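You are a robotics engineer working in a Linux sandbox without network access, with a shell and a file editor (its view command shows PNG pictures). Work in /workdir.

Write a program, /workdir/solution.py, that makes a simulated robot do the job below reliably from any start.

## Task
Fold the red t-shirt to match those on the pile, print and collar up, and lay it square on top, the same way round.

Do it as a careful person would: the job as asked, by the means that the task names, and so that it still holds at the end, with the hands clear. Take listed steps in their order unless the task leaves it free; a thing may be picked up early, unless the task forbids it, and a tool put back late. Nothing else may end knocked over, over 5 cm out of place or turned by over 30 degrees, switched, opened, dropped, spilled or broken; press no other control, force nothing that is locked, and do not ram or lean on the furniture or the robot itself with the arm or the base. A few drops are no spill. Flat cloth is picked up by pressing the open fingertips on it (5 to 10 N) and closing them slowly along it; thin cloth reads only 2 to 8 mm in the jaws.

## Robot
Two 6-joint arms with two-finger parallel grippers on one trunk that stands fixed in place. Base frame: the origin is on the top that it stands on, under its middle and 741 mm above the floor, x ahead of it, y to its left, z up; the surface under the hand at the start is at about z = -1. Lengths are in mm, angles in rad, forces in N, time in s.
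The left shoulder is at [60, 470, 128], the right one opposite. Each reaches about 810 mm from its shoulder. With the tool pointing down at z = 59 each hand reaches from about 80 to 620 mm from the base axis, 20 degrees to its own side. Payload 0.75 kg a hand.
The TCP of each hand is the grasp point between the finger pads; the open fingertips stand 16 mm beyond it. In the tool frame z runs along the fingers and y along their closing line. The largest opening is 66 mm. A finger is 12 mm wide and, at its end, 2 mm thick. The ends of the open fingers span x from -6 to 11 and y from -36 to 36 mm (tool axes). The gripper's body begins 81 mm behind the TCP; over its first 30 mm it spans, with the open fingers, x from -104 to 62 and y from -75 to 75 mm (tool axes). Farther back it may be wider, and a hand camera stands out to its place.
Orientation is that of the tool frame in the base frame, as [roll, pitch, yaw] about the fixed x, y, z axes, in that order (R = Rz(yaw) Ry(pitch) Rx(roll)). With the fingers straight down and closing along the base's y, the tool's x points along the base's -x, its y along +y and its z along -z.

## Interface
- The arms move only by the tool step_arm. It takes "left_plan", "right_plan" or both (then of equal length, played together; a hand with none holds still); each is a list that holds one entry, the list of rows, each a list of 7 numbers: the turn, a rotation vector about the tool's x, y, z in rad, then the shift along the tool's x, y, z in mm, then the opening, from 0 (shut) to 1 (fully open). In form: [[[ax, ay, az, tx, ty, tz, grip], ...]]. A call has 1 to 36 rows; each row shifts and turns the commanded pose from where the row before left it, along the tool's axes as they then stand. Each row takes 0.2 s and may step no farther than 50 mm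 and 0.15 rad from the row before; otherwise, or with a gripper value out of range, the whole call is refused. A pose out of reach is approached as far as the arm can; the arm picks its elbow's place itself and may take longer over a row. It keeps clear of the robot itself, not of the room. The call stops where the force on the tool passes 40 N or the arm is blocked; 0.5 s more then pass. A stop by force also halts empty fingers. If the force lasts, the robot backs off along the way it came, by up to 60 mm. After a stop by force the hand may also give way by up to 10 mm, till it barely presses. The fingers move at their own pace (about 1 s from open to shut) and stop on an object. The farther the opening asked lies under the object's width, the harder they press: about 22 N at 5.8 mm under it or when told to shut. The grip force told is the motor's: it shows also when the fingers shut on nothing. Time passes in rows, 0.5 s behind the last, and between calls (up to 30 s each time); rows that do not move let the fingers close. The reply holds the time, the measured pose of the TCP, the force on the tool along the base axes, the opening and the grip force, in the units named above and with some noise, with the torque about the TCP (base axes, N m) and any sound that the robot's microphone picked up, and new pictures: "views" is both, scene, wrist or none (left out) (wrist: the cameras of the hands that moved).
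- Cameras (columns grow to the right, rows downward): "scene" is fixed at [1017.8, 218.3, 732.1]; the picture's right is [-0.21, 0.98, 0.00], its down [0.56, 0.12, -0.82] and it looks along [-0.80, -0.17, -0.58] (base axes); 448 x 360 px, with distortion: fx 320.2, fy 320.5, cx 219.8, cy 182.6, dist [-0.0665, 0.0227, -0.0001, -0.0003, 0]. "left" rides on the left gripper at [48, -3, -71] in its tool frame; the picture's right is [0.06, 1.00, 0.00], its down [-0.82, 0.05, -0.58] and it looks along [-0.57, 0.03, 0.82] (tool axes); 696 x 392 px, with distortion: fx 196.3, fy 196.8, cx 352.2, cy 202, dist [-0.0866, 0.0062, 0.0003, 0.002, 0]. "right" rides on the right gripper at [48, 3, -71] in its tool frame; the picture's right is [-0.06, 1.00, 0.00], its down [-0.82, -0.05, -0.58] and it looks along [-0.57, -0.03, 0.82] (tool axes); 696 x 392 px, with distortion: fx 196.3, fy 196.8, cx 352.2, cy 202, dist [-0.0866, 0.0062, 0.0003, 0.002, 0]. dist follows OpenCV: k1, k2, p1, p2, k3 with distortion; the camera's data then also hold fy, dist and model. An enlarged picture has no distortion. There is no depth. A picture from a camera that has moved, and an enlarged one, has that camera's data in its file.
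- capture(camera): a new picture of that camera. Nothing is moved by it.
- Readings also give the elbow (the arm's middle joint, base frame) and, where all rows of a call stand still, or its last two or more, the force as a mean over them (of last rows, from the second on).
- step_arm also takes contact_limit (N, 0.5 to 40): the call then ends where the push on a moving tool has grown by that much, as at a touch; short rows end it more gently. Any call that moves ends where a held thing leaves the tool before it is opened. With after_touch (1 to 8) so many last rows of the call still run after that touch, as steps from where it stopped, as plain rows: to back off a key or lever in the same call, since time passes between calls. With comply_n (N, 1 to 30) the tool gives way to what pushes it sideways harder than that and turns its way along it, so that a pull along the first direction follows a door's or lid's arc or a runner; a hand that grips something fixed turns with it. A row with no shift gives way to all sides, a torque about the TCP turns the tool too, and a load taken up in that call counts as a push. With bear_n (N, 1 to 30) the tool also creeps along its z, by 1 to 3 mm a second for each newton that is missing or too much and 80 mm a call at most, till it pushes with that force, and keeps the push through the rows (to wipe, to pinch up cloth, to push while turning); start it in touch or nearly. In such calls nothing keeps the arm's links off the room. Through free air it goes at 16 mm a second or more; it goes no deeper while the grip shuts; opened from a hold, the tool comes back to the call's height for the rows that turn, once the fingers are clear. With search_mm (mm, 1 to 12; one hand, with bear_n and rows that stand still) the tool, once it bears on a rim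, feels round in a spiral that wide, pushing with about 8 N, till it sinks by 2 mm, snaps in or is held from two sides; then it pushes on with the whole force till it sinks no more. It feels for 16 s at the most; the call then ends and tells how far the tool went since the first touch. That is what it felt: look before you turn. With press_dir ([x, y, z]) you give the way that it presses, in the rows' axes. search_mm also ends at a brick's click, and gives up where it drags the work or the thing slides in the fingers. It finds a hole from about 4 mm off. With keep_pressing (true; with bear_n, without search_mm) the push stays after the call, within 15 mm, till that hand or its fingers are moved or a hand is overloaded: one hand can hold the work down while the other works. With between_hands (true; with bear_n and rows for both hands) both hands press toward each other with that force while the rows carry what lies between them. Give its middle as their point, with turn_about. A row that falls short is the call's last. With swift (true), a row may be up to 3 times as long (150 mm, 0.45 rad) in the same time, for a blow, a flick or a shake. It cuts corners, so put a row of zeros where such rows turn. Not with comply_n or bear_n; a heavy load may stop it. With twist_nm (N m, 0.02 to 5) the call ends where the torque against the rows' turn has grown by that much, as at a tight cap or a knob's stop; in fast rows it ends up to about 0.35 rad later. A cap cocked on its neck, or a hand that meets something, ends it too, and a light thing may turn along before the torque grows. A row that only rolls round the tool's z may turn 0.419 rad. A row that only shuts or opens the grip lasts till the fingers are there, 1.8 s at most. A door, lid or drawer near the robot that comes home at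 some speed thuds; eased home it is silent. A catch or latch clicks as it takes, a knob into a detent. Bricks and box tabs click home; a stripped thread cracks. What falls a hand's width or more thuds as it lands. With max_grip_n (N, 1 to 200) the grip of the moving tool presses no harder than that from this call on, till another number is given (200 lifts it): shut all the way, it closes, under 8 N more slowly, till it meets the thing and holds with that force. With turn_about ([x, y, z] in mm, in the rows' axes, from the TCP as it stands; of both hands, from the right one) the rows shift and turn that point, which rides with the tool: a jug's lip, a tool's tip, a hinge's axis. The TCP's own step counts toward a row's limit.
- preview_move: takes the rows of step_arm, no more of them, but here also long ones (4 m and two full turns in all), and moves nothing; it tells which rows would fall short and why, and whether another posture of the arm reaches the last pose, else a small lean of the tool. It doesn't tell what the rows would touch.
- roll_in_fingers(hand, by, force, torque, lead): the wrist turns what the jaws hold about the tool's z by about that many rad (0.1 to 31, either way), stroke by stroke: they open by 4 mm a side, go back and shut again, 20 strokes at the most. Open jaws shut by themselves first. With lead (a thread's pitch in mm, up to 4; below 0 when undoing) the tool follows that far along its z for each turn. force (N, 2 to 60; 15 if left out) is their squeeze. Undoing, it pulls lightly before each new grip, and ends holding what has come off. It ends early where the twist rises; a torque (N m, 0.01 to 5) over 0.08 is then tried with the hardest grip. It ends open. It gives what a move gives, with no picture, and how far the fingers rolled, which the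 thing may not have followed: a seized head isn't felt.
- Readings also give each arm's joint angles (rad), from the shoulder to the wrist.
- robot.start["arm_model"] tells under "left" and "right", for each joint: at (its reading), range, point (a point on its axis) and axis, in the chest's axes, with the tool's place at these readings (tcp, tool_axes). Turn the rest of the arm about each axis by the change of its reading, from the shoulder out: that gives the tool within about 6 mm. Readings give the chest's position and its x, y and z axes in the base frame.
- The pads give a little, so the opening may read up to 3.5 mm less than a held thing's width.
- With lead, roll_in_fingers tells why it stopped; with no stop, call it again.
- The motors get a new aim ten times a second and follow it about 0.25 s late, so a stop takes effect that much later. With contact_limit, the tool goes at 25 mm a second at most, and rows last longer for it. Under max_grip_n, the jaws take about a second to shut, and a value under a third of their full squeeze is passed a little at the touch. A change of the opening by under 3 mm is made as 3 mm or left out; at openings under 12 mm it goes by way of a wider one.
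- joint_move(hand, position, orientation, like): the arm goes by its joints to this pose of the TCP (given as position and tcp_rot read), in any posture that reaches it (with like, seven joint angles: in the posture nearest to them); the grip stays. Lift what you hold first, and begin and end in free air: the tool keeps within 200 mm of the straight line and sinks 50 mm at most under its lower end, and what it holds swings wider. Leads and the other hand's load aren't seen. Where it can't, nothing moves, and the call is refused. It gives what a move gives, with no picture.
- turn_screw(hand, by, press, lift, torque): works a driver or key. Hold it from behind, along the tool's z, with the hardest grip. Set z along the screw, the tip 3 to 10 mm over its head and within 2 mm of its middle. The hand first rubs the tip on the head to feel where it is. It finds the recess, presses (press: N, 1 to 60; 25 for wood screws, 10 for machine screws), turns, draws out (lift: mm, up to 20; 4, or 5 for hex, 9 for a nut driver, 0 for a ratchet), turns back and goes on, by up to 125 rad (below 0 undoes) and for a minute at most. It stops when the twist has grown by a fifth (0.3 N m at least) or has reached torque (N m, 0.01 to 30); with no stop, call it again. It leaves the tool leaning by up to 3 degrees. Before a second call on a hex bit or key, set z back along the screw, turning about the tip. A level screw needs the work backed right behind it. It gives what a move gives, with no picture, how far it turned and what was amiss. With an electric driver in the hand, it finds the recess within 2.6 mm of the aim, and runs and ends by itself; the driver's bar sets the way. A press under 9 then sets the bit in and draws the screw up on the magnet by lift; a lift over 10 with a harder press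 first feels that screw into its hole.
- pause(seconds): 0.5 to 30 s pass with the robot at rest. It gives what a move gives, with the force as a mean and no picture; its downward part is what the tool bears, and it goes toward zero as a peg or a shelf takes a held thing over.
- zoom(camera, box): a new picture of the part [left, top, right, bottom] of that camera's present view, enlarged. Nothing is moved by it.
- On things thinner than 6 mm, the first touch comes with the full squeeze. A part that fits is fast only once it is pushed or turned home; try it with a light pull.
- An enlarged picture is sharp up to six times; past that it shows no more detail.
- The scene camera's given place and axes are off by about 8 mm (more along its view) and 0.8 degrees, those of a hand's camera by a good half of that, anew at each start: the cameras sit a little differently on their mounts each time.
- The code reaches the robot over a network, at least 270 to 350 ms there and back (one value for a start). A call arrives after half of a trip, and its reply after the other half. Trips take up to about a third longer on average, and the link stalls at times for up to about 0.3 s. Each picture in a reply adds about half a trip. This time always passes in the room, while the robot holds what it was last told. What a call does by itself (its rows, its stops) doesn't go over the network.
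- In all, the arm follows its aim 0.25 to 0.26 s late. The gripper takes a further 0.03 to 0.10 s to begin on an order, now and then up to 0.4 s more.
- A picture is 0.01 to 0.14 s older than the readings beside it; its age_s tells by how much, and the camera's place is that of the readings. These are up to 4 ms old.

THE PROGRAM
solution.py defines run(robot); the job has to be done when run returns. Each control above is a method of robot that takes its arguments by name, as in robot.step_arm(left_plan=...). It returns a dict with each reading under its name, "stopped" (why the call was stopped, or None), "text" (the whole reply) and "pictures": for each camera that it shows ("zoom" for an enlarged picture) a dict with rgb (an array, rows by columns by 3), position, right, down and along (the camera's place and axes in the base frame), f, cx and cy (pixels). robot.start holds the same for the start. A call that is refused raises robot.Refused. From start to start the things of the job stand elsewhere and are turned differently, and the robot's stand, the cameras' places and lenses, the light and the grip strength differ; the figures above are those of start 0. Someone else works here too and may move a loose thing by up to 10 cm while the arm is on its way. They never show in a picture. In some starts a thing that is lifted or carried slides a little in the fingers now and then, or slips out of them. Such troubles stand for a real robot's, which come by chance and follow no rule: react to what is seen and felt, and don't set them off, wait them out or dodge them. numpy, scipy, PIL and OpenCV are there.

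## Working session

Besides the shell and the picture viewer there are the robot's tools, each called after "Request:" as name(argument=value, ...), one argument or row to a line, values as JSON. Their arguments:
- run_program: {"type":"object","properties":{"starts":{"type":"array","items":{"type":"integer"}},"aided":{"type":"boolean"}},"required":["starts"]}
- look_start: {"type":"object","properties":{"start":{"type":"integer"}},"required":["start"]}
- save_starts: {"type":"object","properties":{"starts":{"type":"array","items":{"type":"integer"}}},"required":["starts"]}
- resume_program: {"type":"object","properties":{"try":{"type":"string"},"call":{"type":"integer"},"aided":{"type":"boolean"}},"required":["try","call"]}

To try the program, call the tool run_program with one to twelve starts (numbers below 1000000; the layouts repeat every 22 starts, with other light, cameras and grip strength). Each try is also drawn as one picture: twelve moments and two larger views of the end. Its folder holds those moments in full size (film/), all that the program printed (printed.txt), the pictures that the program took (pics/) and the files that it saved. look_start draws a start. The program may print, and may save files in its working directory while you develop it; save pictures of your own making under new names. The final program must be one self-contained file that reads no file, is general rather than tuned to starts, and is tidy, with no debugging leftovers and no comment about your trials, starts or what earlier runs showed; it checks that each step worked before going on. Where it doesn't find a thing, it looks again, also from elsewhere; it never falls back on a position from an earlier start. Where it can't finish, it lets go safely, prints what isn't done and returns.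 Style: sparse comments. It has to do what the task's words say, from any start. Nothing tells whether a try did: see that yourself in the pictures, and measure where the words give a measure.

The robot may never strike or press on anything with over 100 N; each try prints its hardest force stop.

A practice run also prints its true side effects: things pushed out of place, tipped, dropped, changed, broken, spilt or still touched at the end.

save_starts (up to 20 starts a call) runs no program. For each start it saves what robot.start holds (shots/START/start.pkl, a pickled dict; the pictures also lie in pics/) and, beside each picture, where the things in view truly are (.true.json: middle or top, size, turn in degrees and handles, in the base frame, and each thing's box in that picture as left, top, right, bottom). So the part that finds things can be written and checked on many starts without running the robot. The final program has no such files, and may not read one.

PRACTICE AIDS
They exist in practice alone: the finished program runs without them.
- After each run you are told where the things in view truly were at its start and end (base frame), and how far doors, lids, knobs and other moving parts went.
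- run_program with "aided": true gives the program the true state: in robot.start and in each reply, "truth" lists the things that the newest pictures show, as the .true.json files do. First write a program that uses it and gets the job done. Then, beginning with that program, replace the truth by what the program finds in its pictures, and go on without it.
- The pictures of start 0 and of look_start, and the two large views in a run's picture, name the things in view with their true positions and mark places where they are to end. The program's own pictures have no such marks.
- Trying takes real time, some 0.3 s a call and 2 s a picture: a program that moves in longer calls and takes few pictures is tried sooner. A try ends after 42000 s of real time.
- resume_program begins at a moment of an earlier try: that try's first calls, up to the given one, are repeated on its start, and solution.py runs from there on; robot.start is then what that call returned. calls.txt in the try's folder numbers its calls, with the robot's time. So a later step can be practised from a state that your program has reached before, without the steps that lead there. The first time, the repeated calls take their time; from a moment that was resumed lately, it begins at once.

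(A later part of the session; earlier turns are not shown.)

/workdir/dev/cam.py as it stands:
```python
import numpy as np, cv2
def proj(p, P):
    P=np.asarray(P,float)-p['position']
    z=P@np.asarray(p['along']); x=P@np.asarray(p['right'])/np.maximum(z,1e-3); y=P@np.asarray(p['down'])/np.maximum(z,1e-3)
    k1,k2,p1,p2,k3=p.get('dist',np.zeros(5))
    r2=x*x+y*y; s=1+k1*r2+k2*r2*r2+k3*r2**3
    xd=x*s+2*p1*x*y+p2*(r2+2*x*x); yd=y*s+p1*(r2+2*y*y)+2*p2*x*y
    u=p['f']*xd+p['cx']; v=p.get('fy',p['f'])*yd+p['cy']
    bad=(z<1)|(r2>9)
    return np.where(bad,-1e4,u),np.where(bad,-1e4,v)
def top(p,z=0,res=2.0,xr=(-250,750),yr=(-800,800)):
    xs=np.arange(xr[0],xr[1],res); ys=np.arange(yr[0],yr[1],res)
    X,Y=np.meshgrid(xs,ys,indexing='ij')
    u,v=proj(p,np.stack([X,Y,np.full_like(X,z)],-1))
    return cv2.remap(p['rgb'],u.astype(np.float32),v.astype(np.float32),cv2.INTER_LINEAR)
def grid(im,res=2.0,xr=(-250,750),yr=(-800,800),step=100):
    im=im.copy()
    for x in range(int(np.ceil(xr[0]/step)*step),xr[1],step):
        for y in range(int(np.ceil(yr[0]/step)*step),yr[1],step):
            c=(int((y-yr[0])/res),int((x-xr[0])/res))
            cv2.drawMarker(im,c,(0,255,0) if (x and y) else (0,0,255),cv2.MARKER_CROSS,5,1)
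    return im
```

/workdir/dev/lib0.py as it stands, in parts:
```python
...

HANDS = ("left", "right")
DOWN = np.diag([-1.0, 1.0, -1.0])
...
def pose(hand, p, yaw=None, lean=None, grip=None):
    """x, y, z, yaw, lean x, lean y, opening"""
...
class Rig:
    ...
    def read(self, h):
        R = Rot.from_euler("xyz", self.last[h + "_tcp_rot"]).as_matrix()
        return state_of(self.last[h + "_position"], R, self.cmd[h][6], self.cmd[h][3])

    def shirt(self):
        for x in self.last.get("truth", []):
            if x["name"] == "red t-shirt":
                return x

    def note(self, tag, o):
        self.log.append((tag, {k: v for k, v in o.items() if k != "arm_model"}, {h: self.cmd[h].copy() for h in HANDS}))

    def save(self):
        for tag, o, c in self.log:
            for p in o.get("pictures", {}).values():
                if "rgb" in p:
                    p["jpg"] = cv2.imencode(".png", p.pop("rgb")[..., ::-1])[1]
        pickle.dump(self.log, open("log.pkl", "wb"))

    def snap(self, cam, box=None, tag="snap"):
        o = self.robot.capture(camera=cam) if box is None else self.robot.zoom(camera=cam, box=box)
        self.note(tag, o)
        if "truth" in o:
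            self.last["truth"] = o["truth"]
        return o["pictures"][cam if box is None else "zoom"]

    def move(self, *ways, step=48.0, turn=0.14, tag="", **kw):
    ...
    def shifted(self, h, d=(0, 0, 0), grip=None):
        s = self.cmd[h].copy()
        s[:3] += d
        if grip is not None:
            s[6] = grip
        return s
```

Request:
run_program(
  starts=[10,32,17,8],
  aided=true,
)

```text
start 10: the program ran to its end; ended at 20 s after 7 calls; force stops 0; side effects: js tee is still touched; picture: runs/005_start10/film.png
truly, at the start (base frame, mm): red t-shirt middle [341.0, 15.0, 29.0], its own corners (two of the hem, then the upper outer ends) [[421.0, 6.0, 1.0], [348.0, 45.0, 4.0], [341.0, 102.0, 0.0], [409.0, -65.0, 0.0]], the middle of its top edge [240.0, 25.0, 9.0], 17% lying open; folded red t-shirt middle [311.0, 380.0, 30.0], turned 103.0 degrees; folded red t-shirt middle [301.0, 367.0, 10.0], turned 100.0 degrees
truly, at the end (base frame, mm): red t-shirt middle [335.0, 199.0, 250.0], its own corners (two of the hem, then the upper outer ends) [[392.0, 214.0, 1.0], [258.0, 196.0, 177.0], [337.0, 203.0, 531.0], [330.0, 193.0, 34.0]], the middle of its top edge [401.0, 138.0, 288.0], 9% lying open
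8.] err [-0.6 -1.2  7.1] [-0.014  0.006 -0.012] F [-1.7, 3.9, 4.3] w 54.1 0.1
      r cmd [433. -55. 118.] err [ 19.6 -19.3  -0.5] [-0.038  0.008 -0.008] F [-5.0, -13.6, -4.4] w 54.1 0.1
      truth [[421, 6, 1], [348, 45, 4], [341, 102, 0], [409, -65, 0]] neck [240.0, 25.0, 9.0] open 0.17 top 87.0
[2] down t=7.0 real=22 rows=4 
      l cmd [337. 103.   6.] err [ 2.9 -3.5 12.6] [-0.026  0.014 -0.026] F [-7.9, 12.4, 12.7] w 51.1 0.2
      r cmd [433. -55.   6.] err [ 24.  -20.6   7.2] [-0.012  0.014 -0.009] F [2.7, -6.1, 12.8] w 52.2 0.0
      truth [[421, 6, 1], [348, 45, 3], [342, 103, 4], [409, -65, 0]] neck [240.0, 26.0, 9.0] open 0.18 top 87.0
[3] shut t=10.0 real=69 rows=1 
      l cmd [337. 103.   6.] err [ 3.  -3.5 11.2] [-0.03   0.014 -0.024] F [-5.7, 8.8, 14.7] w 4.4 25.9
      r cmd [433. -55.   6.] err [ 24.6 -20.6   7.4] [-0.01   0.019 -0.01 ] F [0.7, -8.4, 5.7] w 0.0 19.8
      truth [[421, 6, 1], [351, 46, 4], [340, 97, 7], [409, -65, 0]] neck [240.0, 27.0, 10.0] open 0.17 top 87.0
[4] lift t=12.1 real=108 rows=4 
      l cmd [337. 103. 198.] err [-6.6 -3.8 -9.6] [-0.054 -0.011  0.012] F [-3.6, 1.4, -0.8] w 4.1 25.7
      r cmd [433. -55. 198.] err [ 20.  -16.3 -17.3] [-0.06  -0.007 -0.038] F [4.9, -0.8, -4.3] w 0.0 20.3
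      truth [[402, 75, 1], [362, 112, 17], [330, 97, 179], [409, -65, 0]] neck [244.0, 45.0, 11.0] open 0.18 top 194.0
[5] high t=16.4 real=156 rows=13 
      l cmd [330. 140. 540.] err [ 3.2 -1.4 -7.8] [ 0.002 -0.013  0.012] F [3.1, -3.8, 5.4] w 3.7 26.2
      r cmd [ 330. -260.  540.] err [ 1.   0.7 -1.1] [-0.001 -0.005 -0.005] F [3.9, 2.6, 9.4] w 0.0 20.6
      truth [[369, 206, 2], [281, 50, 181], [338, 130, 528], [350, 119, 37]] neck [384.0, 53.0, 287.0] open 0.1 top 539.0
[6] spread t=17.9 real=173 rows=1 
      l cmd [330. 180. 540.] err [ 2.9 -2.5 -7.1] [ 0.001 -0.013  0.005] F [0.5, -1.4, -3.2] w 3.7 26.0
      r cmd [ 330. -300.  540.] err [ 1.9 -0.1  0.9] [-0.001  0.005  0.006] F [2.6, 1.8, 5.7] w 0.0 20.4
      truth [[389, 146, 1], [258, 160, 174], [338, 169, 528], [329, 137, 32]] neck [423.0, 125.0, 288.0] open 0.09 top 539.0
[7] spread t=19.4 real=188 rows=1 
      l cmd [330. 210. 540.] err [ 2.5  0.  -2.8] [ 0.005 -0.003 -0.006] F [2.4, -2.7, 5.2] w 3.7 26.0
      r cmd [ 330. -330.  540.] err [ 1.6  0.3 -0.5] [-0.002  0.     0.005] F [2.0, 0.6, 3.0] w 0.0 20.3
      truth [[394, 181, 1], [264, 182, 177], [337, 202, 532], [338, 174, 36]] neck [406.0, 136.0, 291.0] open 0.09 top 542.0
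clock 1799013287.7149205

start 32: the program ran to its end; ended at 19 s after 7 calls; force stops 0; side effects: js tee is still touched; picture: runs/005_start32/film.png
truly, at the start (base frame, mm): red t-shirt middle [341.0, 15.0, 25.0], its own corners (two of the hem, then the upper outer ends) [[421.0, 6.0, -4.0], [348.0, 45.0, -1.0], [341.0, 102.0, -4.0], [409.0, -65.0, -4.0]], the middle of its top edge [240.0, 25.0, 4.0], 17% lying open; folded red t-shirt middle [311.0, 380.0, 26.0], turned 103.0 degrees; folded red t-shirt middle [301.0, 367.0, 5.0], turned 100.0 degrees
truly, at the end (base frame, mm): red t-shirt middle [341.0, 190.0, 240.0], its own corners (two of the hem, then the upper outer ends) [[288.0, 141.0, -3.0], [311.0, 128.0, 170.0], [338.0, 192.0, 535.0], [376.0, 189.0, 22.0]], the middle of its top edge [293.0, 133.0, 273.0], 9% lying open
err [8.5 9.1 3.9] [0.054 0.    0.011] F [-1.0, 7.0, 0.1] w 53.9 0.0
      r cmd [433. -55. 114.] err [ 21.3 -20.8   5.3] [-0.015  0.005 -0.002] F [-4.9, -15.8, 0.7] w 53.9 0.0
      truth [[421, 6, -4], [348, 45, -1], [341, 102, -4], [409, -65, -4]] neck [240.0, 25.0, 4.0] open 0.17 top 83.0
[2] down t=6.5 real=17 rows=4 
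      l cmd [337. 103.   2.] err [10.5  9.6  9.3] [0.047 0.001 0.001] F [-1.8, 8.6, 13.4] w 54.2 0.8
      r cmd [433. -55.   2.] err [ 24.8 -18.7  11.3] [-0.007  0.014  0.009] F [6.5, -5.9, 12.2] w 53.9 0.1
      truth [[421, 6, -4], [348, 45, -1], [342, 102, -4], [409, -65, -4]] neck [240.0, 26.0, 4.0] open 0.18 top 82.0
[3] shut t=8.7 real=48 rows=1 
      l cmd [337. 103.   2.] err [4.2 6.2 9.7] [ 0.07  -0.009 -0.001] F [-8.5, 14.0, 15.6] w 3.1 26.4
      r cmd [433. -55.   2.] err [ 24.6 -18.7  11.2] [0.026 0.012 0.011] F [-2.9, -15.9, 10.4] w 0.0 20.6
      truth [[421, 6, -4], [351, 46, -1], [344, 98, -1], [409, -65, -4]] neck [240.0, 26.0, 5.0] open 0.17 top 82.0
[4] lift t=10.9 real=85 rows=4 
      l cmd [337. 103. 194.] err [  1.6   5.2 -11.2] [ 0.004 -0.017  0.027] F [-2.0, 3.9, -6.4] w 3.1 25.7
      r cmd [433. -55. 194.] err [ 20.3 -17.4 -12.2] [-0.03  -0.005 -0.026] F [4.0, -4.2, -0.2] w 0.0 19.9
      truth [[421, 6, -4], [356, 97, 0], [339, 97, 170], [409, -65, -4]] neck [242.0, 33.0, 7.0] open 0.17 top 186.0
[5] high t=14.9 real=133 rows=13 
      l cmd [330. 140. 540.] err [ 2.  -3.  -8.6] [-0.    -0.019  0.021] F [0.7, 0.4, -2.3] w 2.8 25.8
      r cmd [ 330. -260.  540.] err [ 1.1  0.9 -4.7] [-0.007 -0.012 -0.013] F [0.7, 0.6, -0.8] w 0.0 20.9
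      truth [[314, 48, -4], [352, 55, 167], [337, 120, 532], [382, 155, 24]] neck [361.0, 41.0, 276.0] open 0.12 top 539.0
[6] spread t=16.6 real=152 rows=1 
      l cmd [330. 180. 540.] err [ 0.6 -2.1 -2.5] [-0.001 -0.005  0.002] F [-1.0, 0.9, -5.9] w 2.8 25.7
      r cmd [ 330. -300.  540.] err [ 0.2  0.3 -0.3] [-0.003 -0.005  0.001] F [-1.2, 0.7, -3.9] w 0.0 20.0
      truth [[294, 138, -4], [317, 118, 168], [336, 161, 537], [385, 189, 25]] neck [296.0, 120.0, 271.0] open 0.1 top 543.0
[7] spread t=18.4 real=167 rows=1 
      l cmd [330. 210. 540.] err [ 3.1 -1.7 -3.1] [ 0.001 -0.015  0.003] F [2.1, -2.8, 2.4] w 2.8 26.0
      r cmd [ 330. -330.  540.] err [ 0.   0.  -0.2] [-0.004 -0.002  0.006] F [-0.8, 0.2, -5.2] w 0.0 20.9
      truth [[283, 181, -4], [301, 155, 167], [338, 192, 535], [379, 203, 22]] neck [283.0, 159.0, 271.0] open 0.09 top 541.0
clock 1799013266.4232068

start 17: the program ran to its end; ended at 19 s after 7 calls; force stops 0; side effects: none; picture: runs/005_start17/film.png
truly, at the start (base frame, mm): red t-shirt middle [269.0, -83.0, 28.0], its own corners (two of the hem, then the upper outer ends) [[330.0, -135.0, 0.0], [292.0, -62.0, 3.0], [317.0, -11.0, -1.0], [280.0, -187.0, -1.0]], the middle of its top edge [191.0, -18.0, 7.0], 18% lying open; folded red t-shirt middle [337.0, 330.0, 29.0], turned 67.0 degrees; folded red t-shirt middle [327.0, 330.0, 8.0], turned 64.0 degrees
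truly, at the end (base frame, mm): red t-shirt middle [269.0, -83.0, 28.0], its own corners (two of the hem, then the upper outer ends) [[330.0, -135.0, 0.0], [292.0, -62.0, 3.0], [317.0, -10.0, -1.0], [280.0, -187.0, -1.0]], the middle of its top edge [191.0, -18.0, 7.0], 18% lying open
 0.005  0.028] F [-5.0, 23.7, -2.7] w 52.6 0.0
      r cmd [ 306. -192.  117.] err [ 11.6 -14.    1.4] [-0.004  0.003 -0.021] F [-1.8, -15.6, 1.5] w 54.0 0.0
      truth [[330, -135, 0], [292, -62, 3], [317, -11, -1], [280, -187, -1]] neck [191.0, -18.0, 7.0] open 0.18 top 86.0
[2] down t=6.2 real=13 rows=4 
      l cmd [315.  -7.   5.] err [20.3 14.3  5.4] [-0.027  0.017  0.014] F [0.7, 11.8, 11.0] w 52.9 1.1
      r cmd [ 306. -192.    5.] err [ 12.3 -12.6   9.4] [ 0.003  0.015 -0.005] F [-2.4, -12.6, 19.4] w 52.6 0.2
      truth [[330, -135, 0], [292, -62, 3], [317, -11, -1], [280, -187, -1]] neck [191.0, -18.0, 7.0] open 0.18 top 86.0
[3] shut t=8.6 real=41 rows=1 
      l cmd [315.  -7.   5.] err [19.5 14.   5.2] [-0.023  0.015  0.011] F [-0.9, 12.4, 11.0] w 0.0 25.3
      r cmd [ 306. -192.    5.] err [ 14.7 -11.3   9. ] [ 0.011  0.026 -0.   ] F [2.3, -11.5, 14.1] w 0.0 25.4
      truth [[330, -135, 0], [292, -62, 3], [317, -11, -1], [281, -187, -1]] neck [191.0, -18.0, 7.0] open 0.18 top 86.0
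[4] lift t=10.8 real=68 rows=4 
      l cmd [315.  -7. 197.] err [ 14.   10.8 -15. ] [-0.009  0.004  0.045] F [0.1, 10.9, -3.9] w 0.0 26.1
      r cmd [ 306. -192.  197.] err [  6.2 -10.   -7. ] [ 0.008 -0.004 -0.02 ] F [-1.0, -10.5, -0.9] w 0.0 25.5
      truth [[330, -135, 0], [292, -62, 3], [317, -10, -1], [280, -187, -1]] neck [191.0, -18.0, 7.0] open 0.18 top 86.0
[5] high t=14.6 real=79 rows=11 
      l cmd [330. 140. 540.] err [-2.1 -8.1 -9. ] [-0.012 -0.015  0.025] F [-0.3, 0.4, -2.7] w 0.0 25.3
      r cmd [ 330. -260.  540.] err [ 1.9  3.7 -6. ] [ 0.    -0.014 -0.014] F [-0.8, -0.1, -4.7] w 0.0 25.5
      truth [[330, -135, 0], [292, -62, 3], [317, -10, -1], [280, -187, -1]] neck [191.0, -18.0, 7.0] open 0.18 top 86.0
[6] spread t=16.2 real=82 rows=1 
      l cmd [330. 180. 540.] err [-1.4 -8.1 -3.7] [-0.01   0.004  0.01 ] F [2.8, -3.1, 6.5] w 0.0 25.8
      r cmd [ 330. -300.  540.] err [ 2.9  4.5 -1.3] [ 0.    -0.002  0.002] F [3.3, 2.1, 4.9] w 0.0 25.0
      truth [[330, -135, 0], [292, -62, 3], [317, -10, -1], [280, -187, -1]] neck [191.0, -18.0, 7.0] open 0.18 top 86.0
[7] spread t=17.8 real=84 rows=1 
      l cmd [330. 210. 540.] err [-3.4 -7.3 -2.8] [-0.007  0.005  0.008] F [3.4, -3.4, 7.7] w 0.0 26.1
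      r cmd [ 330. -330.  540.] err [2.1 1.6 0.8] [-0.005  0.007  0.003] F [3.8, 1.6, 7.8] w 0.0 25.5
      truth [[330, -135, 0], [292, -62, 3], [317, -10, -1], [280, -187, -1]] neck [191.0, -18.0, 7.0] open 0.18 top 86.0
clock 1799013182.429375

start 8: the program ran to its end; ended at 17 s after 7 calls; force stops 0; side effects: js tee is still touched; picture: runs/005_start8/film.png
truly, at the start (base frame, mm): red t-shirt middle [250.0, -8.0, 24.0], its own corners (two of the hem, then the upper outer ends) [[327.0, -29.0, -4.0], [261.0, 21.0, -1.0], [263.0, 78.0, -5.0], [304.0, -98.0, -5.0]], the middle of its top edge [151.0, 18.0, 3.0], 18% lying open; folded red t-shirt middle [367.0, 366.0, 25.0], turned 66.0 degrees; folded red t-shirt middle [357.0, 366.0, 4.0], turned 64.0 degrees
truly, at the end (base frame, mm): red t-shirt middle [341.0, 194.0, 234.0], its own corners (two of the hem, then the upper outer ends) [[317.0, 234.0, -4.0], [333.0, 171.0, 160.0], [336.0, 193.0, 536.0], [365.0, 172.0, 15.0]], the middle of its top edge [251.0, 187.0, 266.0], 9% lying open
 [ 10.2  10.  -11.9] [ 0.062 -0.012  0.039] F [4.6, -0.2, -9.7] w 52.9 0.1
      r cmd [330. -91. 113.] err [ 4.6 -5.7 10.3] [0.007 0.004 0.017] F [-3.9, -10.3, 9.3] w 52.9 0.1
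      truth [[327, -29, -4], [261, 21, -1], [263, 78, -5], [304, -98, -5]] neck [151.0, 18.0, 3.0] open 0.18 top 82.0
[2] down t=6.1 real=16 rows=4 
      l cmd [259.  80.   1.] err [12.1 15.9  7.5] [ 0.079 -0.008  0.028] F [-2.9, 17.1, 23.3] w 52.6 0.1
      r cmd [330. -91.   1.] err [12.5  6.4 28.8] [0.051 0.025 0.051] F [-2.4, -12.2, 25.4] w 52.9 0.0
      truth [[327, -29, -4], [261, 21, -2], [263, 78, -5], [304, -98, -5]] neck [151.0, 18.0, 4.0] open 0.18 top 82.0
[3] shut t=8.2 real=50 rows=1 
      l cmd [259.  80.   1.] err [ 4.9 12.9  7.7] [ 0.115 -0.023  0.024] F [-5.8, 15.3, 24.1] w 3.2 29.3
      r cmd [330. -91.   1.] err [13.2  6.6 28.6] [0.077 0.024 0.058] F [-3.2, -13.4, 29.3] w 0.0 20.8
      truth [[327, -29, -4], [263, 21, -1], [265, 77, -5], [304, -98, -5]] neck [151.0, 18.0, 4.0] open 0.17 top 82.0
[4] lift t=10.2 real=82 rows=4 
      l cmd [259.  80. 193.] err [ 10.4  10.6 -20.9] [ 0.05  -0.018  0.053] F [0.7, 5.0, -9.8] w 2.5 29.0
      r cmd [330. -91. 193.] err [ 6.5 -5.8  1.2] [0.029 0.    0.   ] F [-0.6, -7.2, 4.1] w 0.0 20.3
      truth [[327, -29, -4], [273, 67, -2], [270, 80, 161], [304, -98, -5]] neck [153.0, 23.0, 7.0] open 0.18 top 176.0
[5] high t=13.9 real=123 rows=12 
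      l cmd [330. 140. 540.] err [ 1.2 -2.  -8.2] [ 0.004 -0.013  0.018] F [2.2, -2.7, 2.5] w 2.2 28.9
      r cmd [ 330. -260.  540.] err [ 2.   0.6 -7.1] [-0.002 -0.02  -0.013] F [0.0, 0.0, -1.9] w 0.0 19.9
      truth [[320, 60, -4], [397, 142, 164], [337, 124, 537], [400, 182, 28]] neck [364.0, 65.0, 265.0] open 0.13 top 541.0
[6] spread t=15.3 real=137 rows=1 
      l cmd [330. 180. 540.] err [ 1.7 -1.4 -6.5] [ 0.006 -0.007  0.006] F [0.5, -0.7, -2.3] w 2.2 28.3
      r cmd [ 330. -300.  540.] err [ 4.8  0.  -3.7] [-0.005 -0.011 -0.001] F [-0.4, 0.2, -4.3] w 0.0 20.8
      truth [[347, 171, -4], [323, 143, 158], [336, 162, 535], [343, 111, 16]] neck [270.0, 211.0, 265.0] open 0.08 top 540.0
[7] spread t=16.9 real=151 rows=1 
      l cmd [330. 210. 540.] err [ 1.4 -0.2 -4.2] [ 0.003 -0.008 -0.001] F [2.6, -2.9, 2.9] w 2.2 28.5
      r cmd [ 330. -330.  540.] err [ 3.8 -1.  -1.1] [-0.008  0.001  0.004] F [3.5, 2.1, 8.5] w 0.0 20.5
      truth [[305, 221, -4], [337, 188, 159], [335, 193, 536], [368, 201, 15]] neck [253.0, 198.0, 264.0] open 0.08 top 541.0
clock 1799013248.751679
```

```bash
cd /workdir; grep clock runs/00[5-9]*/printed.txt
```

```text
runs/005_start10/printed.txt:clock 1799013099.3936963
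runs/005_start10/printed.txt:clock 1799013287.7149205
runs/005_start17/printed.txt:clock 1799013098.1574368
runs/005_start17/printed.txt:clock 1799013182.429375
runs/005_start32/printed.txt:clock 1799013099.7134626
runs/005_start32/printed.txt:clock 1799013266.4232068
runs/005_start8/printed.txt:clock 1799013097.452624
runs/005_start8/printed.txt:clock 1799013248.751679
```

```bash
cd /workdir; cat > dev/mont.py <<'EOF'
import sys,cv2,numpy as np,glob,os
def mont(files,out,cols=4,w=448,labels=None):
    ims=[]
    for i,f in enumerate(files):
        m=cv2.imread(f) if isinstance(f,str) else f
        m=cv2.resize(m,(w,int(m.shape[0]*w/m.shape[1])),interpolation=cv2.INTER_AREA if m.shape[1]>w else cv2.INTER_CUBIC)
        t=labels[i] if labels else ((f.split('/')[-3][4:]+' '+os.path.basename(f)[:-4]) if isinstance(f,str) else '')
        cv2.putText(m,t,(3,14),0,0.45,(0,0,0),3);cv2.putText(m,t,(3,14),0,0.45,(0,255,255),1)
        ims.append(m)
    rows=[]
    for i in range(0,len(ims),cols):
        r=ims[i:i+cols]; h=max(m.shape[0] for m in r)
        r=[np.pad(m,((0,h-m.shape[0]),(0,0),(0,0))) for m in r]+[np.zeros((h,w,3),np.uint8)]*(cols-len(r))
        rows.append(np.hstack(r))
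    cv2.imwrite(out,np.vstack(rows))
if __name__=='__main__':
    mont(sys.argv[4:],sys.argv[1],int(sys.argv[2]),int(sys.argv[3]))
EOF
python3 dev/mont.py pics/a.png 3 448 runs/005_start10/pics/00[237]_scene.png runs/005_start32/pics/00[27]_scene.png runs/005_start17/pics/002_scene.png runs/005_start10/pics/00[234]_left.png
```

```text
(no output)
```

View /workdir/pics/a.png

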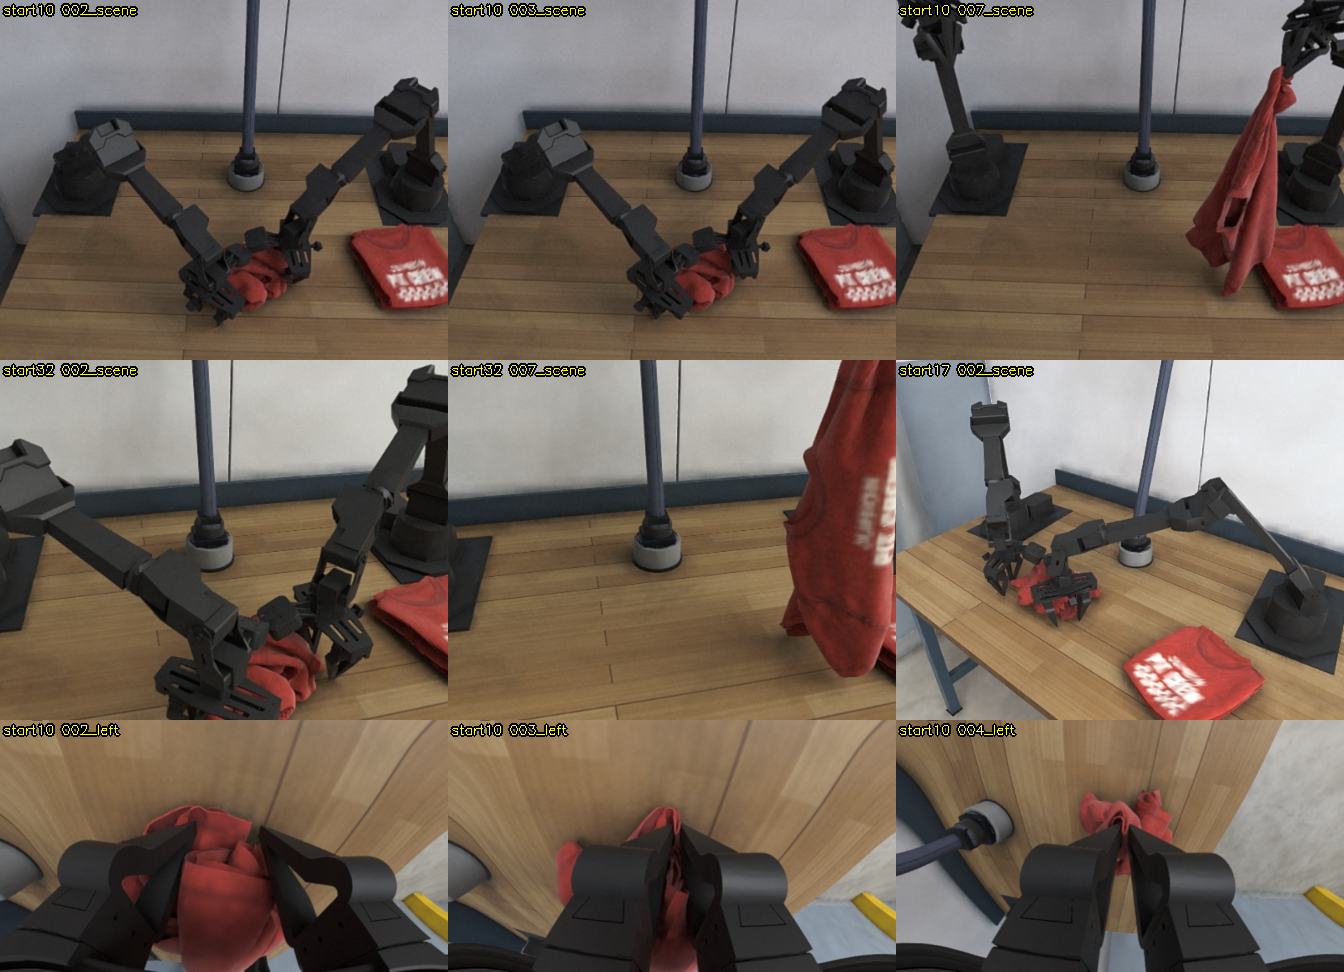

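```bash
cd /workdir; python3 - <<'EOF'
s=open('dev/lib0.py').read()
s=s.replace('''HANDS = (''','''import builtins
_f = open("verbose.txt", "w")
say = builtins.print
def print(*a, **k):
    builtins.print(*a, **k, file=_f, flush=True)

HANDS = (''',1)
open('dev/lib0.py','w').write(s)
EOF
cat > dev/e2.py <<'EOF'

def run(robot):
    import os
    say("clock", time.time(), os.getcwd(), os.cpu_count())
    g = Rig(robot)
    g.note("start", robot.start)
    s = g.shirt()
    sg = {"left": 1, "right": -1}
    def sym(x, y, z, yaw, lean=None, dy=0):
        return {h: pose(h, [x, sg[h] * y + dy, z], sg[h] * np.radians(yaw), lean) for h in HANDS}
    g.move(sym(250, 560, 280, 0), views="both", tag="park")
    for b in ([0, 100, 224, 280], [224, 100, 448, 280], [0, 180, 224, 360], [224, 180, 448, 360], [112, 140, 336, 320]):
        g.snap("scene", b)
    for a in [(250, 300, 300, 0), (250, 300, 300, -40), (250, 300, 300, 60), (400, 300, 300, 0), (400, 300, 150, 0), (520, 300, 200, 0),
              (350, 250, 300, 0, None, -150), (350, 250, 200, 0, None, -250), (350, 250, 200, 90, None, -250), (250, 200, 170, 90, None, -300),
              (450, 200, 170, 90, None, -250), (350, 250, 300, 90, None, 150), (350, 250, 200, 90, None, 250), (350, 250, 200, 0, None, 250),
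              (350, 200, 420, 0, 0.6), (300, 200, 420, 120, 0.6), (300, 200, 300, 120), (250, 300, 300, 0)]:
        g.move(sym(*a), views="both", tag="cal")
    s = g.shirt()
    c = np.array(s["centre"]); k = np.array(s["corners"]); oc = np.array(s["own_corners"])
    z0 = oc[:, 2].min() - 2
    pts = {"right": k[0], "left": k[1]}
    yaw = {}
    for h in HANDS:
        d = (c - pts[h])[:2]; d /= np.linalg.norm(d)
        pts[h] = np.array([*(pts[h][:2] + 22 * d), z0])
        yaw[h] = np.arctan2(-d[1], -d[0])
    print(pts, yaw)
    up = lambda z: np.array([0, 0, z])
    g.move({h: pose(h, pts[h] + up(120), yaw[h], grip=0.9) for h in HANDS}, views="both", tag="above")
    g.move({h: pose(h, pts[h] + up(30), yaw[h]) for h in HANDS}, {**{h: pose(h, pts[h] + up(10), yaw[h]) for h in HANDS}, "step": 12}, views="both", tag="down")
    g.move({h: g.shifted(h, grip=0) for h in HANDS}, views="both", tag="shut")
    g.move({h: pose(h, pts[h] + up(200), yaw[h]) for h in HANDS}, views="both", tag="lift")
    y0 = -60
    def both(x, half, z): return {h: pose(h, [x, y0 + sg[h] * half, z], sg[h] * np.pi / 2) for h in HANDS}
    g.move(both(330, 150, 380), both(330, 215, 500), views="both", tag="high")
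    g.move(both(330, 240, 500), views="both", tag="spread")
    g.move(both(110, 240, 480), views="both", tag="back")
    g.move(both(110, 240, 400), both(170, 240, 300), both(480, 240, 60), both(500, 240, 30), views="both", tag="lay")
    g.move({h: g.shifted(h, grip=0.6) for h in HANDS}, {h: g.shifted(h, (0, sg[h] * 40, 60)) for h in HANDS}, sym(400, 250, 300, 0, None, -60), views="both", tag="off")
    g.move(sym(250, 200, 330, 0, None, -60), views="both", tag="look")
    g.move(sym(250, 560, 280, 0), views="both", tag="park")
    say(g.shirt()["lies_open"])
    g.save()
    say("clock", time.time())
EOF
cat dev/lib0.py dev/e2.py > solution.py
```

```text
(no output)
```

Request:
run_program(
  starts=[10,54,17,8,2,76,15,39],
  aided=true,
)

```text
start 10: the program ran to its end; ended at 91 s after 35 calls; force stops 0; side effects: none; picture: runs/006_start10/film.png
truly, at the start (base frame, mm): red t-shirt middle [341.0, 15.0, 29.0], its own corners (two of the hem, then the upper outer ends) [[421.0, 6.0, 1.0], [348.0, 45.0, 4.0], [341.0, 102.0, 0.0], [409.0, -65.0, 0.0]], the middle of its top edge [240.0, 25.0, 9.0], 17% lying open; folded red t-shirt middle [311.0, 380.0, 30.0], turned 103.0 degrees; folded red t-shirt middle [301.0, 367.0, 10.0], turned 100.0 degrees
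truly, at the end (base frame, mm): red t-shirt middle [396.0, -72.0, 6.0], its own corners (two of the hem, then the upper outer ends) [[200.0, -278.0, 1.0], [170.0, 75.0, 4.0], [503.0, 176.0, 1.0], [471.0, -309.0, 1.0]], the middle of its top edge [384.0, -45.0, 2.0], 69% lying open; folded red t-shirt middle [311.0, 380.0, 30.0], turned 103.0 degrees; folded red t-shirt middle [301.0, 367.0, 10.0], turned 100.0 degrees
clock 1799013466.726107 /workdir/runs/006_start10 2
0.69
clock 1799014212.1949642

start 54: the program ran to its end; ended at 98 s after 35 calls; force stops 0; side effects: none; picture: runs/006_start54/film.png
truly, at the start (base frame, mm): red t-shirt middle [341.0, 15.0, 30.0], its own corners (two of the hem, then the upper outer ends) [[421.0, 6.0, 1.0], [348.0, 45.0, 4.0], [341.0, 102.0, 1.0], [409.0, -65.0, 1.0]], the middle of its top edge [240.0, 25.0, 9.0], 17% lying open; folded red t-shirt middle [311.0, 380.0, 31.0], turned 103.0 degrees; folded red t-shirt middle [301.0, 367.0, 10.0], turned 100.0 degrees
truly, at the end (base frame, mm): red t-shirt middle [398.0, -75.0, 7.0], its own corners (two of the hem, then the upper outer ends) [[193.0, -265.0, 12.0], [179.0, 84.0, 1.0], [502.0, 173.0, 1.0], [472.0, -315.0, 2.0]], the middle of its top edge [385.0, -49.0, 1.0], 68% lying open; folded red t-shirt middle [311.0, 380.0, 31.0], turned 103.0 degrees; folded red t-shirt middle [301.0, 367.0, 10.0], turned 100.0 degrees
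clock 1799013453.4938502 /workdir/runs/006_start54 2
0.68
clock 1799014191.4681692

start 17: the program ran to its end; ended at 94 s after 35 calls; force stops 0; side effects: none; picture: runs/006_start17/film.png
truly, at the start (base frame, mm): red t-shirt middle [269.0, -83.0, 28.0], its own corners (two of the hem, then the upper outer ends) [[330.0, -135.0, 0.0], [292.0, -62.0, 3.0], [317.0, -11.0, -1.0], [280.0, -187.0, -1.0]], the middle of its top edge [191.0, -18.0, 7.0], 18% lying open; folded red t-shirt middle [337.0, 330.0, 29.0], turned 67.0 degrees; folded red t-shirt middle [327.0, 330.0, 8.0], turned 64.0 degrees
truly, at the end (base frame, mm): red t-shirt middle [437.0, -58.0, 11.0], its own corners (two of the hem, then the upper outer ends) [[479.0, -9.0, -1.0], [233.0, 81.0, 13.0], [503.0, 172.0, 1.0], [476.0, -311.0, -1.0]], the middle of its top edge [388.0, -52.0, 0.0], 40% lying open; folded red t-shirt middle [337.0, 330.0, 29.0], turned 67.0 degrees; folded red t-shirt middle [327.0, 330.0, 8.0], turned 64.0 degrees
clock 1799013451.5674367 /workdir/runs/006_start17 2
0.4
clock 1799014181.5918174

start 8: the program ran to its end; ended at 88 s after 35 calls; force stops 0; side effects: js tee on the floor; picture: runs/006_start8/film.png
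truly, at the start (base frame, mm): red t-shirt middle [250.0, -8.0, 24.0], its own corners (two of the hem, then the upper outer ends) [[327.0, -29.0, -4.0], [261.0, 21.0, -1.0], [263.0, 78.0, -5.0], [304.0, -98.0, -5.0]], the middle of its top edge [151.0, 18.0, 3.0], 18% lying open; folded red t-shirt middle [367.0, 366.0, 25.0], turned 66.0 degrees; folded red t-shirt middle [357.0, 366.0, 4.0], turned 64.0 degrees
truly, at the end (base frame, mm): red t-shirt middle [538.0, -89.0, -723.0], its own corners (two of the hem, then the upper outer ends) [[486.0, -226.0, -744.0], [525.0, 35.0, -744.0], [521.0, 139.0, -740.0], [481.0, -299.0, -741.0]], the middle of its top edge [496.0, -78.0, -713.0], 24% lying open; folded red t-shirt middle [367.0, 366.0, 25.0], turned 66.0 degrees; folded red t-shirt middle [357.0, 366.0, 4.0], turned 64.0 degrees
clock 1799013450.8217645 /workdir/runs/006_start8 2
0.24
clock 1799014211.0367842

start 2: the program ran to its end; ended at 91 s after 35 calls; force stops 0; side effects: none; picture: runs/006_start2/film.png
truly, at the start (base frame, mm): red t-shirt middle [293.0, -14.0, 30.0], its own corners (two of the hem, then the upper outer ends) [[359.0, -60.0, 2.0], [313.0, 10.0, 5.0], [334.0, 63.0, 1.0], [314.0, -116.0, 1.0]], the middle of its top edge [208.0, 44.0, 9.0], 18% lying open; folded red t-shirt middle [367.0, 448.0, 31.0], turned 106.0 degrees; folded red t-shirt middle [358.0, 437.0, 10.0], turned 103.0 degrees
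truly, at the end (base frame, mm): red t-shirt middle [440.0, -13.0, 15.0], its own corners (two of the hem, then the upper outer ends) [[436.0, 59.0, 1.0], [452.0, 92.0, 15.0], [484.0, 149.0, 12.0], [508.0, -268.0, 1.0]], the middle of its top edge [388.0, -49.0, 2.0], 35% lying open; folded red t-shirt middle [367.0, 448.0, 31.0], turned 106.0 degrees; folded red t-shirt middle [358.0, 437.0, 10.0], turned 103.0 degrees
clock 1799013452.459589 /workdir/runs/006_start2 2
0.35
clock 1799014217.2312872

start 76: the program ran to its end; ended at 94 s after 35 calls; force stops 0; side effects: js tee is still touched; picture: runs/006_start76/film.png
truly, at the start (base frame, mm): red t-shirt middle [341.0, 15.0, 30.0], its own corners (two of the hem, then the upper outer ends) [[421.0, 6.0, 2.0], [348.0, 45.0, 5.0], [341.0, 101.0, 1.0], [409.0, -65.0, 1.0]], the middle of its top edge [240.0, 25.0, 9.0], 17% lying open; folded red t-shirt middle [311.0, 380.0, 31.0], turned 103.0 degrees; folded red t-shirt middle [301.0, 367.0, 10.0], turned 100.0 degrees
truly, at the end (base frame, mm): red t-shirt middle [260.0, 347.0, 83.0], its own corners (two of the hem, then the upper outer ends) [[305.0, 214.0, 28.0], [243.0, 324.0, 43.0], [250.0, 547.0, 247.0], [286.0, 141.0, 8.0]], the middle of its top edge [209.0, 384.0, 45.0], 26% lying open; folded red t-shirt middle [311.0, 380.0, 31.0], turned 103.0 degrees; folded red t-shirt middle [301.0, 367.0, 10.0], turned 100.0 degrees
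clock 1799013453.5254285 /workdir/runs/006_start76 2
0.26
clock 1799014283.3639276

start 15: the program ran to its end; ended at 98 s after 35 calls; force stops 0; side effects: none; picture: runs/006_start15/film.png
truly, at the start (base frame, mm): red t-shirt middle [323.0, -111.0, 27.0], its own corners (two of the hem, then the upper outer ends) [[402.0, -128.0, -2.0], [333.0, -82.0, 1.0], [332.0, -25.0, -2.0], [383.0, -198.0, -2.0]], the middle of its top edge [223.0, -91.0, 6.0], 18% lying open; folded red t-shirt middle [395.0, 464.0, 28.0], turned 88.0 degrees; folded red t-shirt middle [386.0, 462.0, 7.0], turned 86.0 degrees
truly, at the end (base frame, mm): red t-shirt middle [454.0, -70.0, 11.0], its own corners (two of the hem, then the upper outer ends) [[519.0, -83.0, -2.0], [510.0, 68.0, 0.0], [497.0, 146.0, 5.0], [476.0, -293.0, -2.0]], the middle of its top edge [395.0, -62.0, -2.0], 38% lying open; folded red t-shirt middle [395.0, 464.0, 28.0], turned 88.0 degrees; folded red t-shirt middle [386.0, 462.0, 7.0], turned 86.0 degrees
clock 1799013452.525693 /workdir/runs/006_start15 2
0.38
clock 1799014294.837259

start 39: the program ran to its end; ended at 93 s after 35 calls; force stops 0; side effects: none; picture: runs/006_start39/film.png
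truly, at the start (base frame, mm): red t-shirt middle [269.0, -83.0, 25.0], its own corners (two of the hem, then the upper outer ends) [[330.0, -135.0, -3.0], [292.0, -62.0, 0.0], [317.0, -11.0, -4.0], [280.0, -187.0, -4.0]], the middle of its top edge [191.0, -18.0, 4.0], 18% lying open; folded red t-shirt middle [337.0, 330.0, 26.0], turned 67.0 degrees; folded red t-shirt middle [327.0, 330.0, 5.0], turned 64.0 degrees
truly, at the end (base frame, mm): red t-shirt middle [447.0, -19.0, 10.0], its own corners (two of the hem, then the upper outer ends) [[459.0, 57.0, -4.0], [488.0, 81.0, 4.0], [498.0, 162.0, 7.0], [498.0, -261.0, 0.0]], the middle of its top edge [391.0, -41.0, -3.0], 36% lying open; folded red t-shirt middle [337.0, 330.0, 26.0], turned 67.0 degrees; folded red t-shirt middle [327.0, 330.0, 5.0], turned 64.0 degrees
clock 1799013464.6966984 /workdir/runs/006_start39 2
0.36
clock 1799014224.5846236
```

```bash
cd /workdir; grep -E '^\[' runs/006_start10/verbose.txt | cut -c1-150 | tail -16; grep -h -B1 'out of reach' runs/006_*/verbose.txt | cut -c1-200 | head; F=""; for s in 10 17 8 2; do F="$F runs/006_start$s/pics/028_scene.png runs/006_start$s/pics/030_scene.png runs/006_start$s/pics/032_scene.png runs/006_start$s/pics/035_scene.png"; done; python3 dev/mont.py pics/a.png 4 448 $F
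```

```text
[21] cal t=41.9 real=51 rows=12 
[22] cal t=44.8 real=55 rows=8 
[23] cal t=49.2 real=60 rows=16 
[24] cal t=51.5 real=63 rows=5 
[25] cal t=55.7 real=68 rows=15 
[26] above t=59.6 real=73 rows=12 
[27] down t=62.2 real=114 rows=4 
[28] shut t=65.5 real=248 rows=1 
[29] lift t=67.7 real=339 rows=4 
[30] high t=71.2 real=448 rows=11 
[31] spread t=72.7 real=487 rows=1 
[32] back t=75.0 real=550 rows=5 
[33] lay t=79.5 real=652 rows=16 
[34] off t=85.5 real=739 rows=15 
[35] look t=87.5 real=741 rows=4 
[36] park t=90.6 real=744 rows=9 
      truth [[448, 72, 1], [469, 104, 15], [486, 162, 22], [469, -292, 1]] neck [387.0, -45.0, 2.0] open 0.31 top 72.0
[34] off t=83.2 real=723 rows=15  left hand out of reach, approached as far as the arm can: row 1 (row 1: the arm can't take that pose from this posture; short by 0.0 mm and 0.07 rad)
```

View /workdir/pics/a.png

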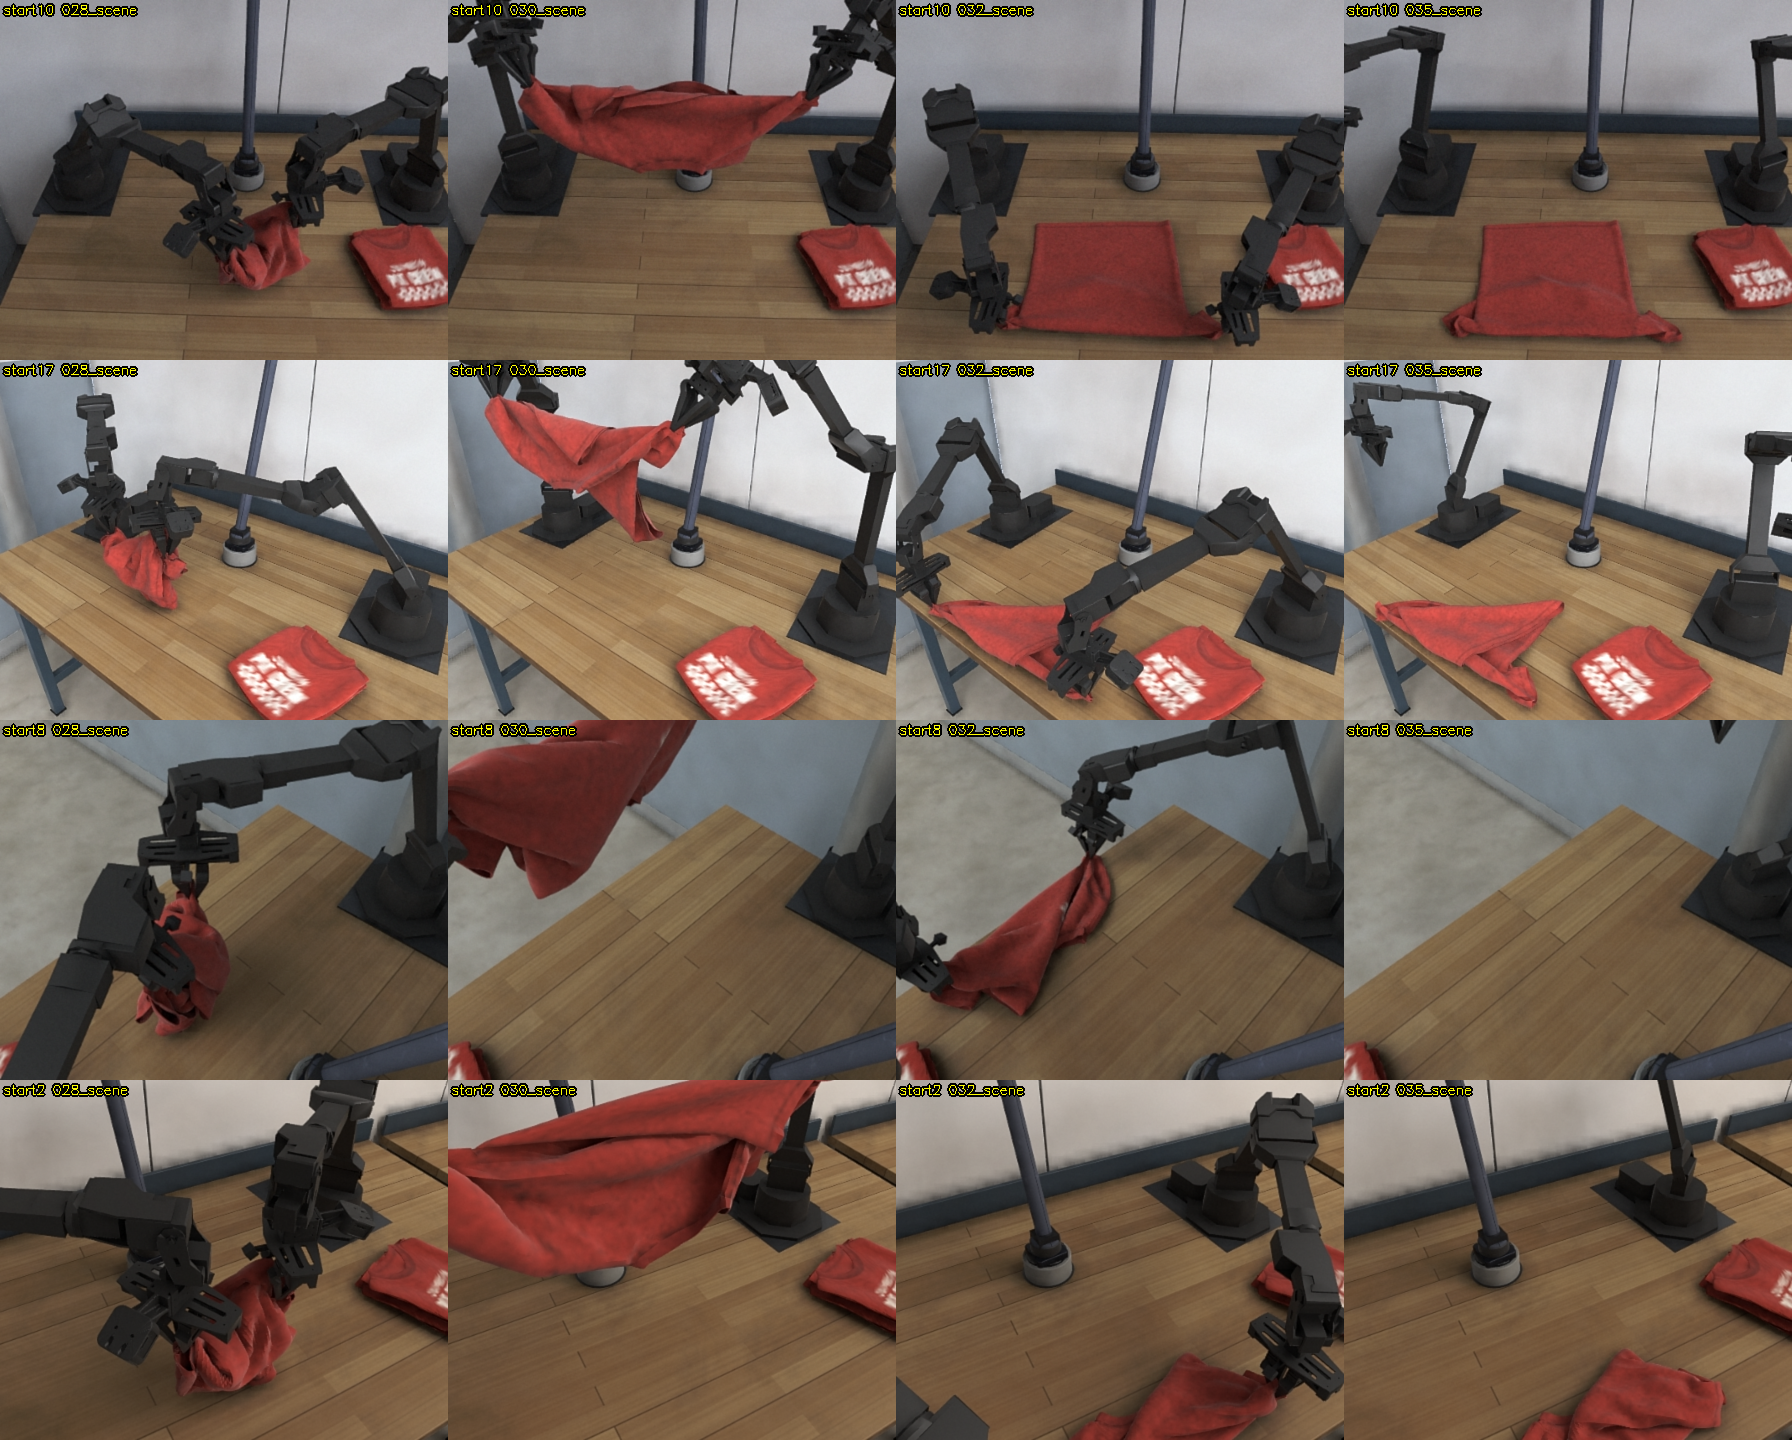

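```bash
cd /workdir; python3 -c "
import sys; sys.path.insert(0,'dev')
from cam import *
from mont import mont
import pickle
ims=[]
for i in range(22):
    d=pickle.load(open(f'shots/{i}/start.pkl','rb'))
    kw=dict(res=4,xr=(-250,750),yr=(-850,750))
    T=[top(d['pictures'][c],**kw) for c in ['scene','right','left']]
    o=T[0].copy()
    for t in T[1:]:
        m=(o.max(2)<1)|((o.max(2)<70)&(t.max(2)>70)); o[m]=t[m]
    ims.append(grid(o,**kw)[...,::-1].copy())
mont(ims,'pics/a.png',5,400,[str(i) for i in range(22)])
"
```

```text
(no output)
```

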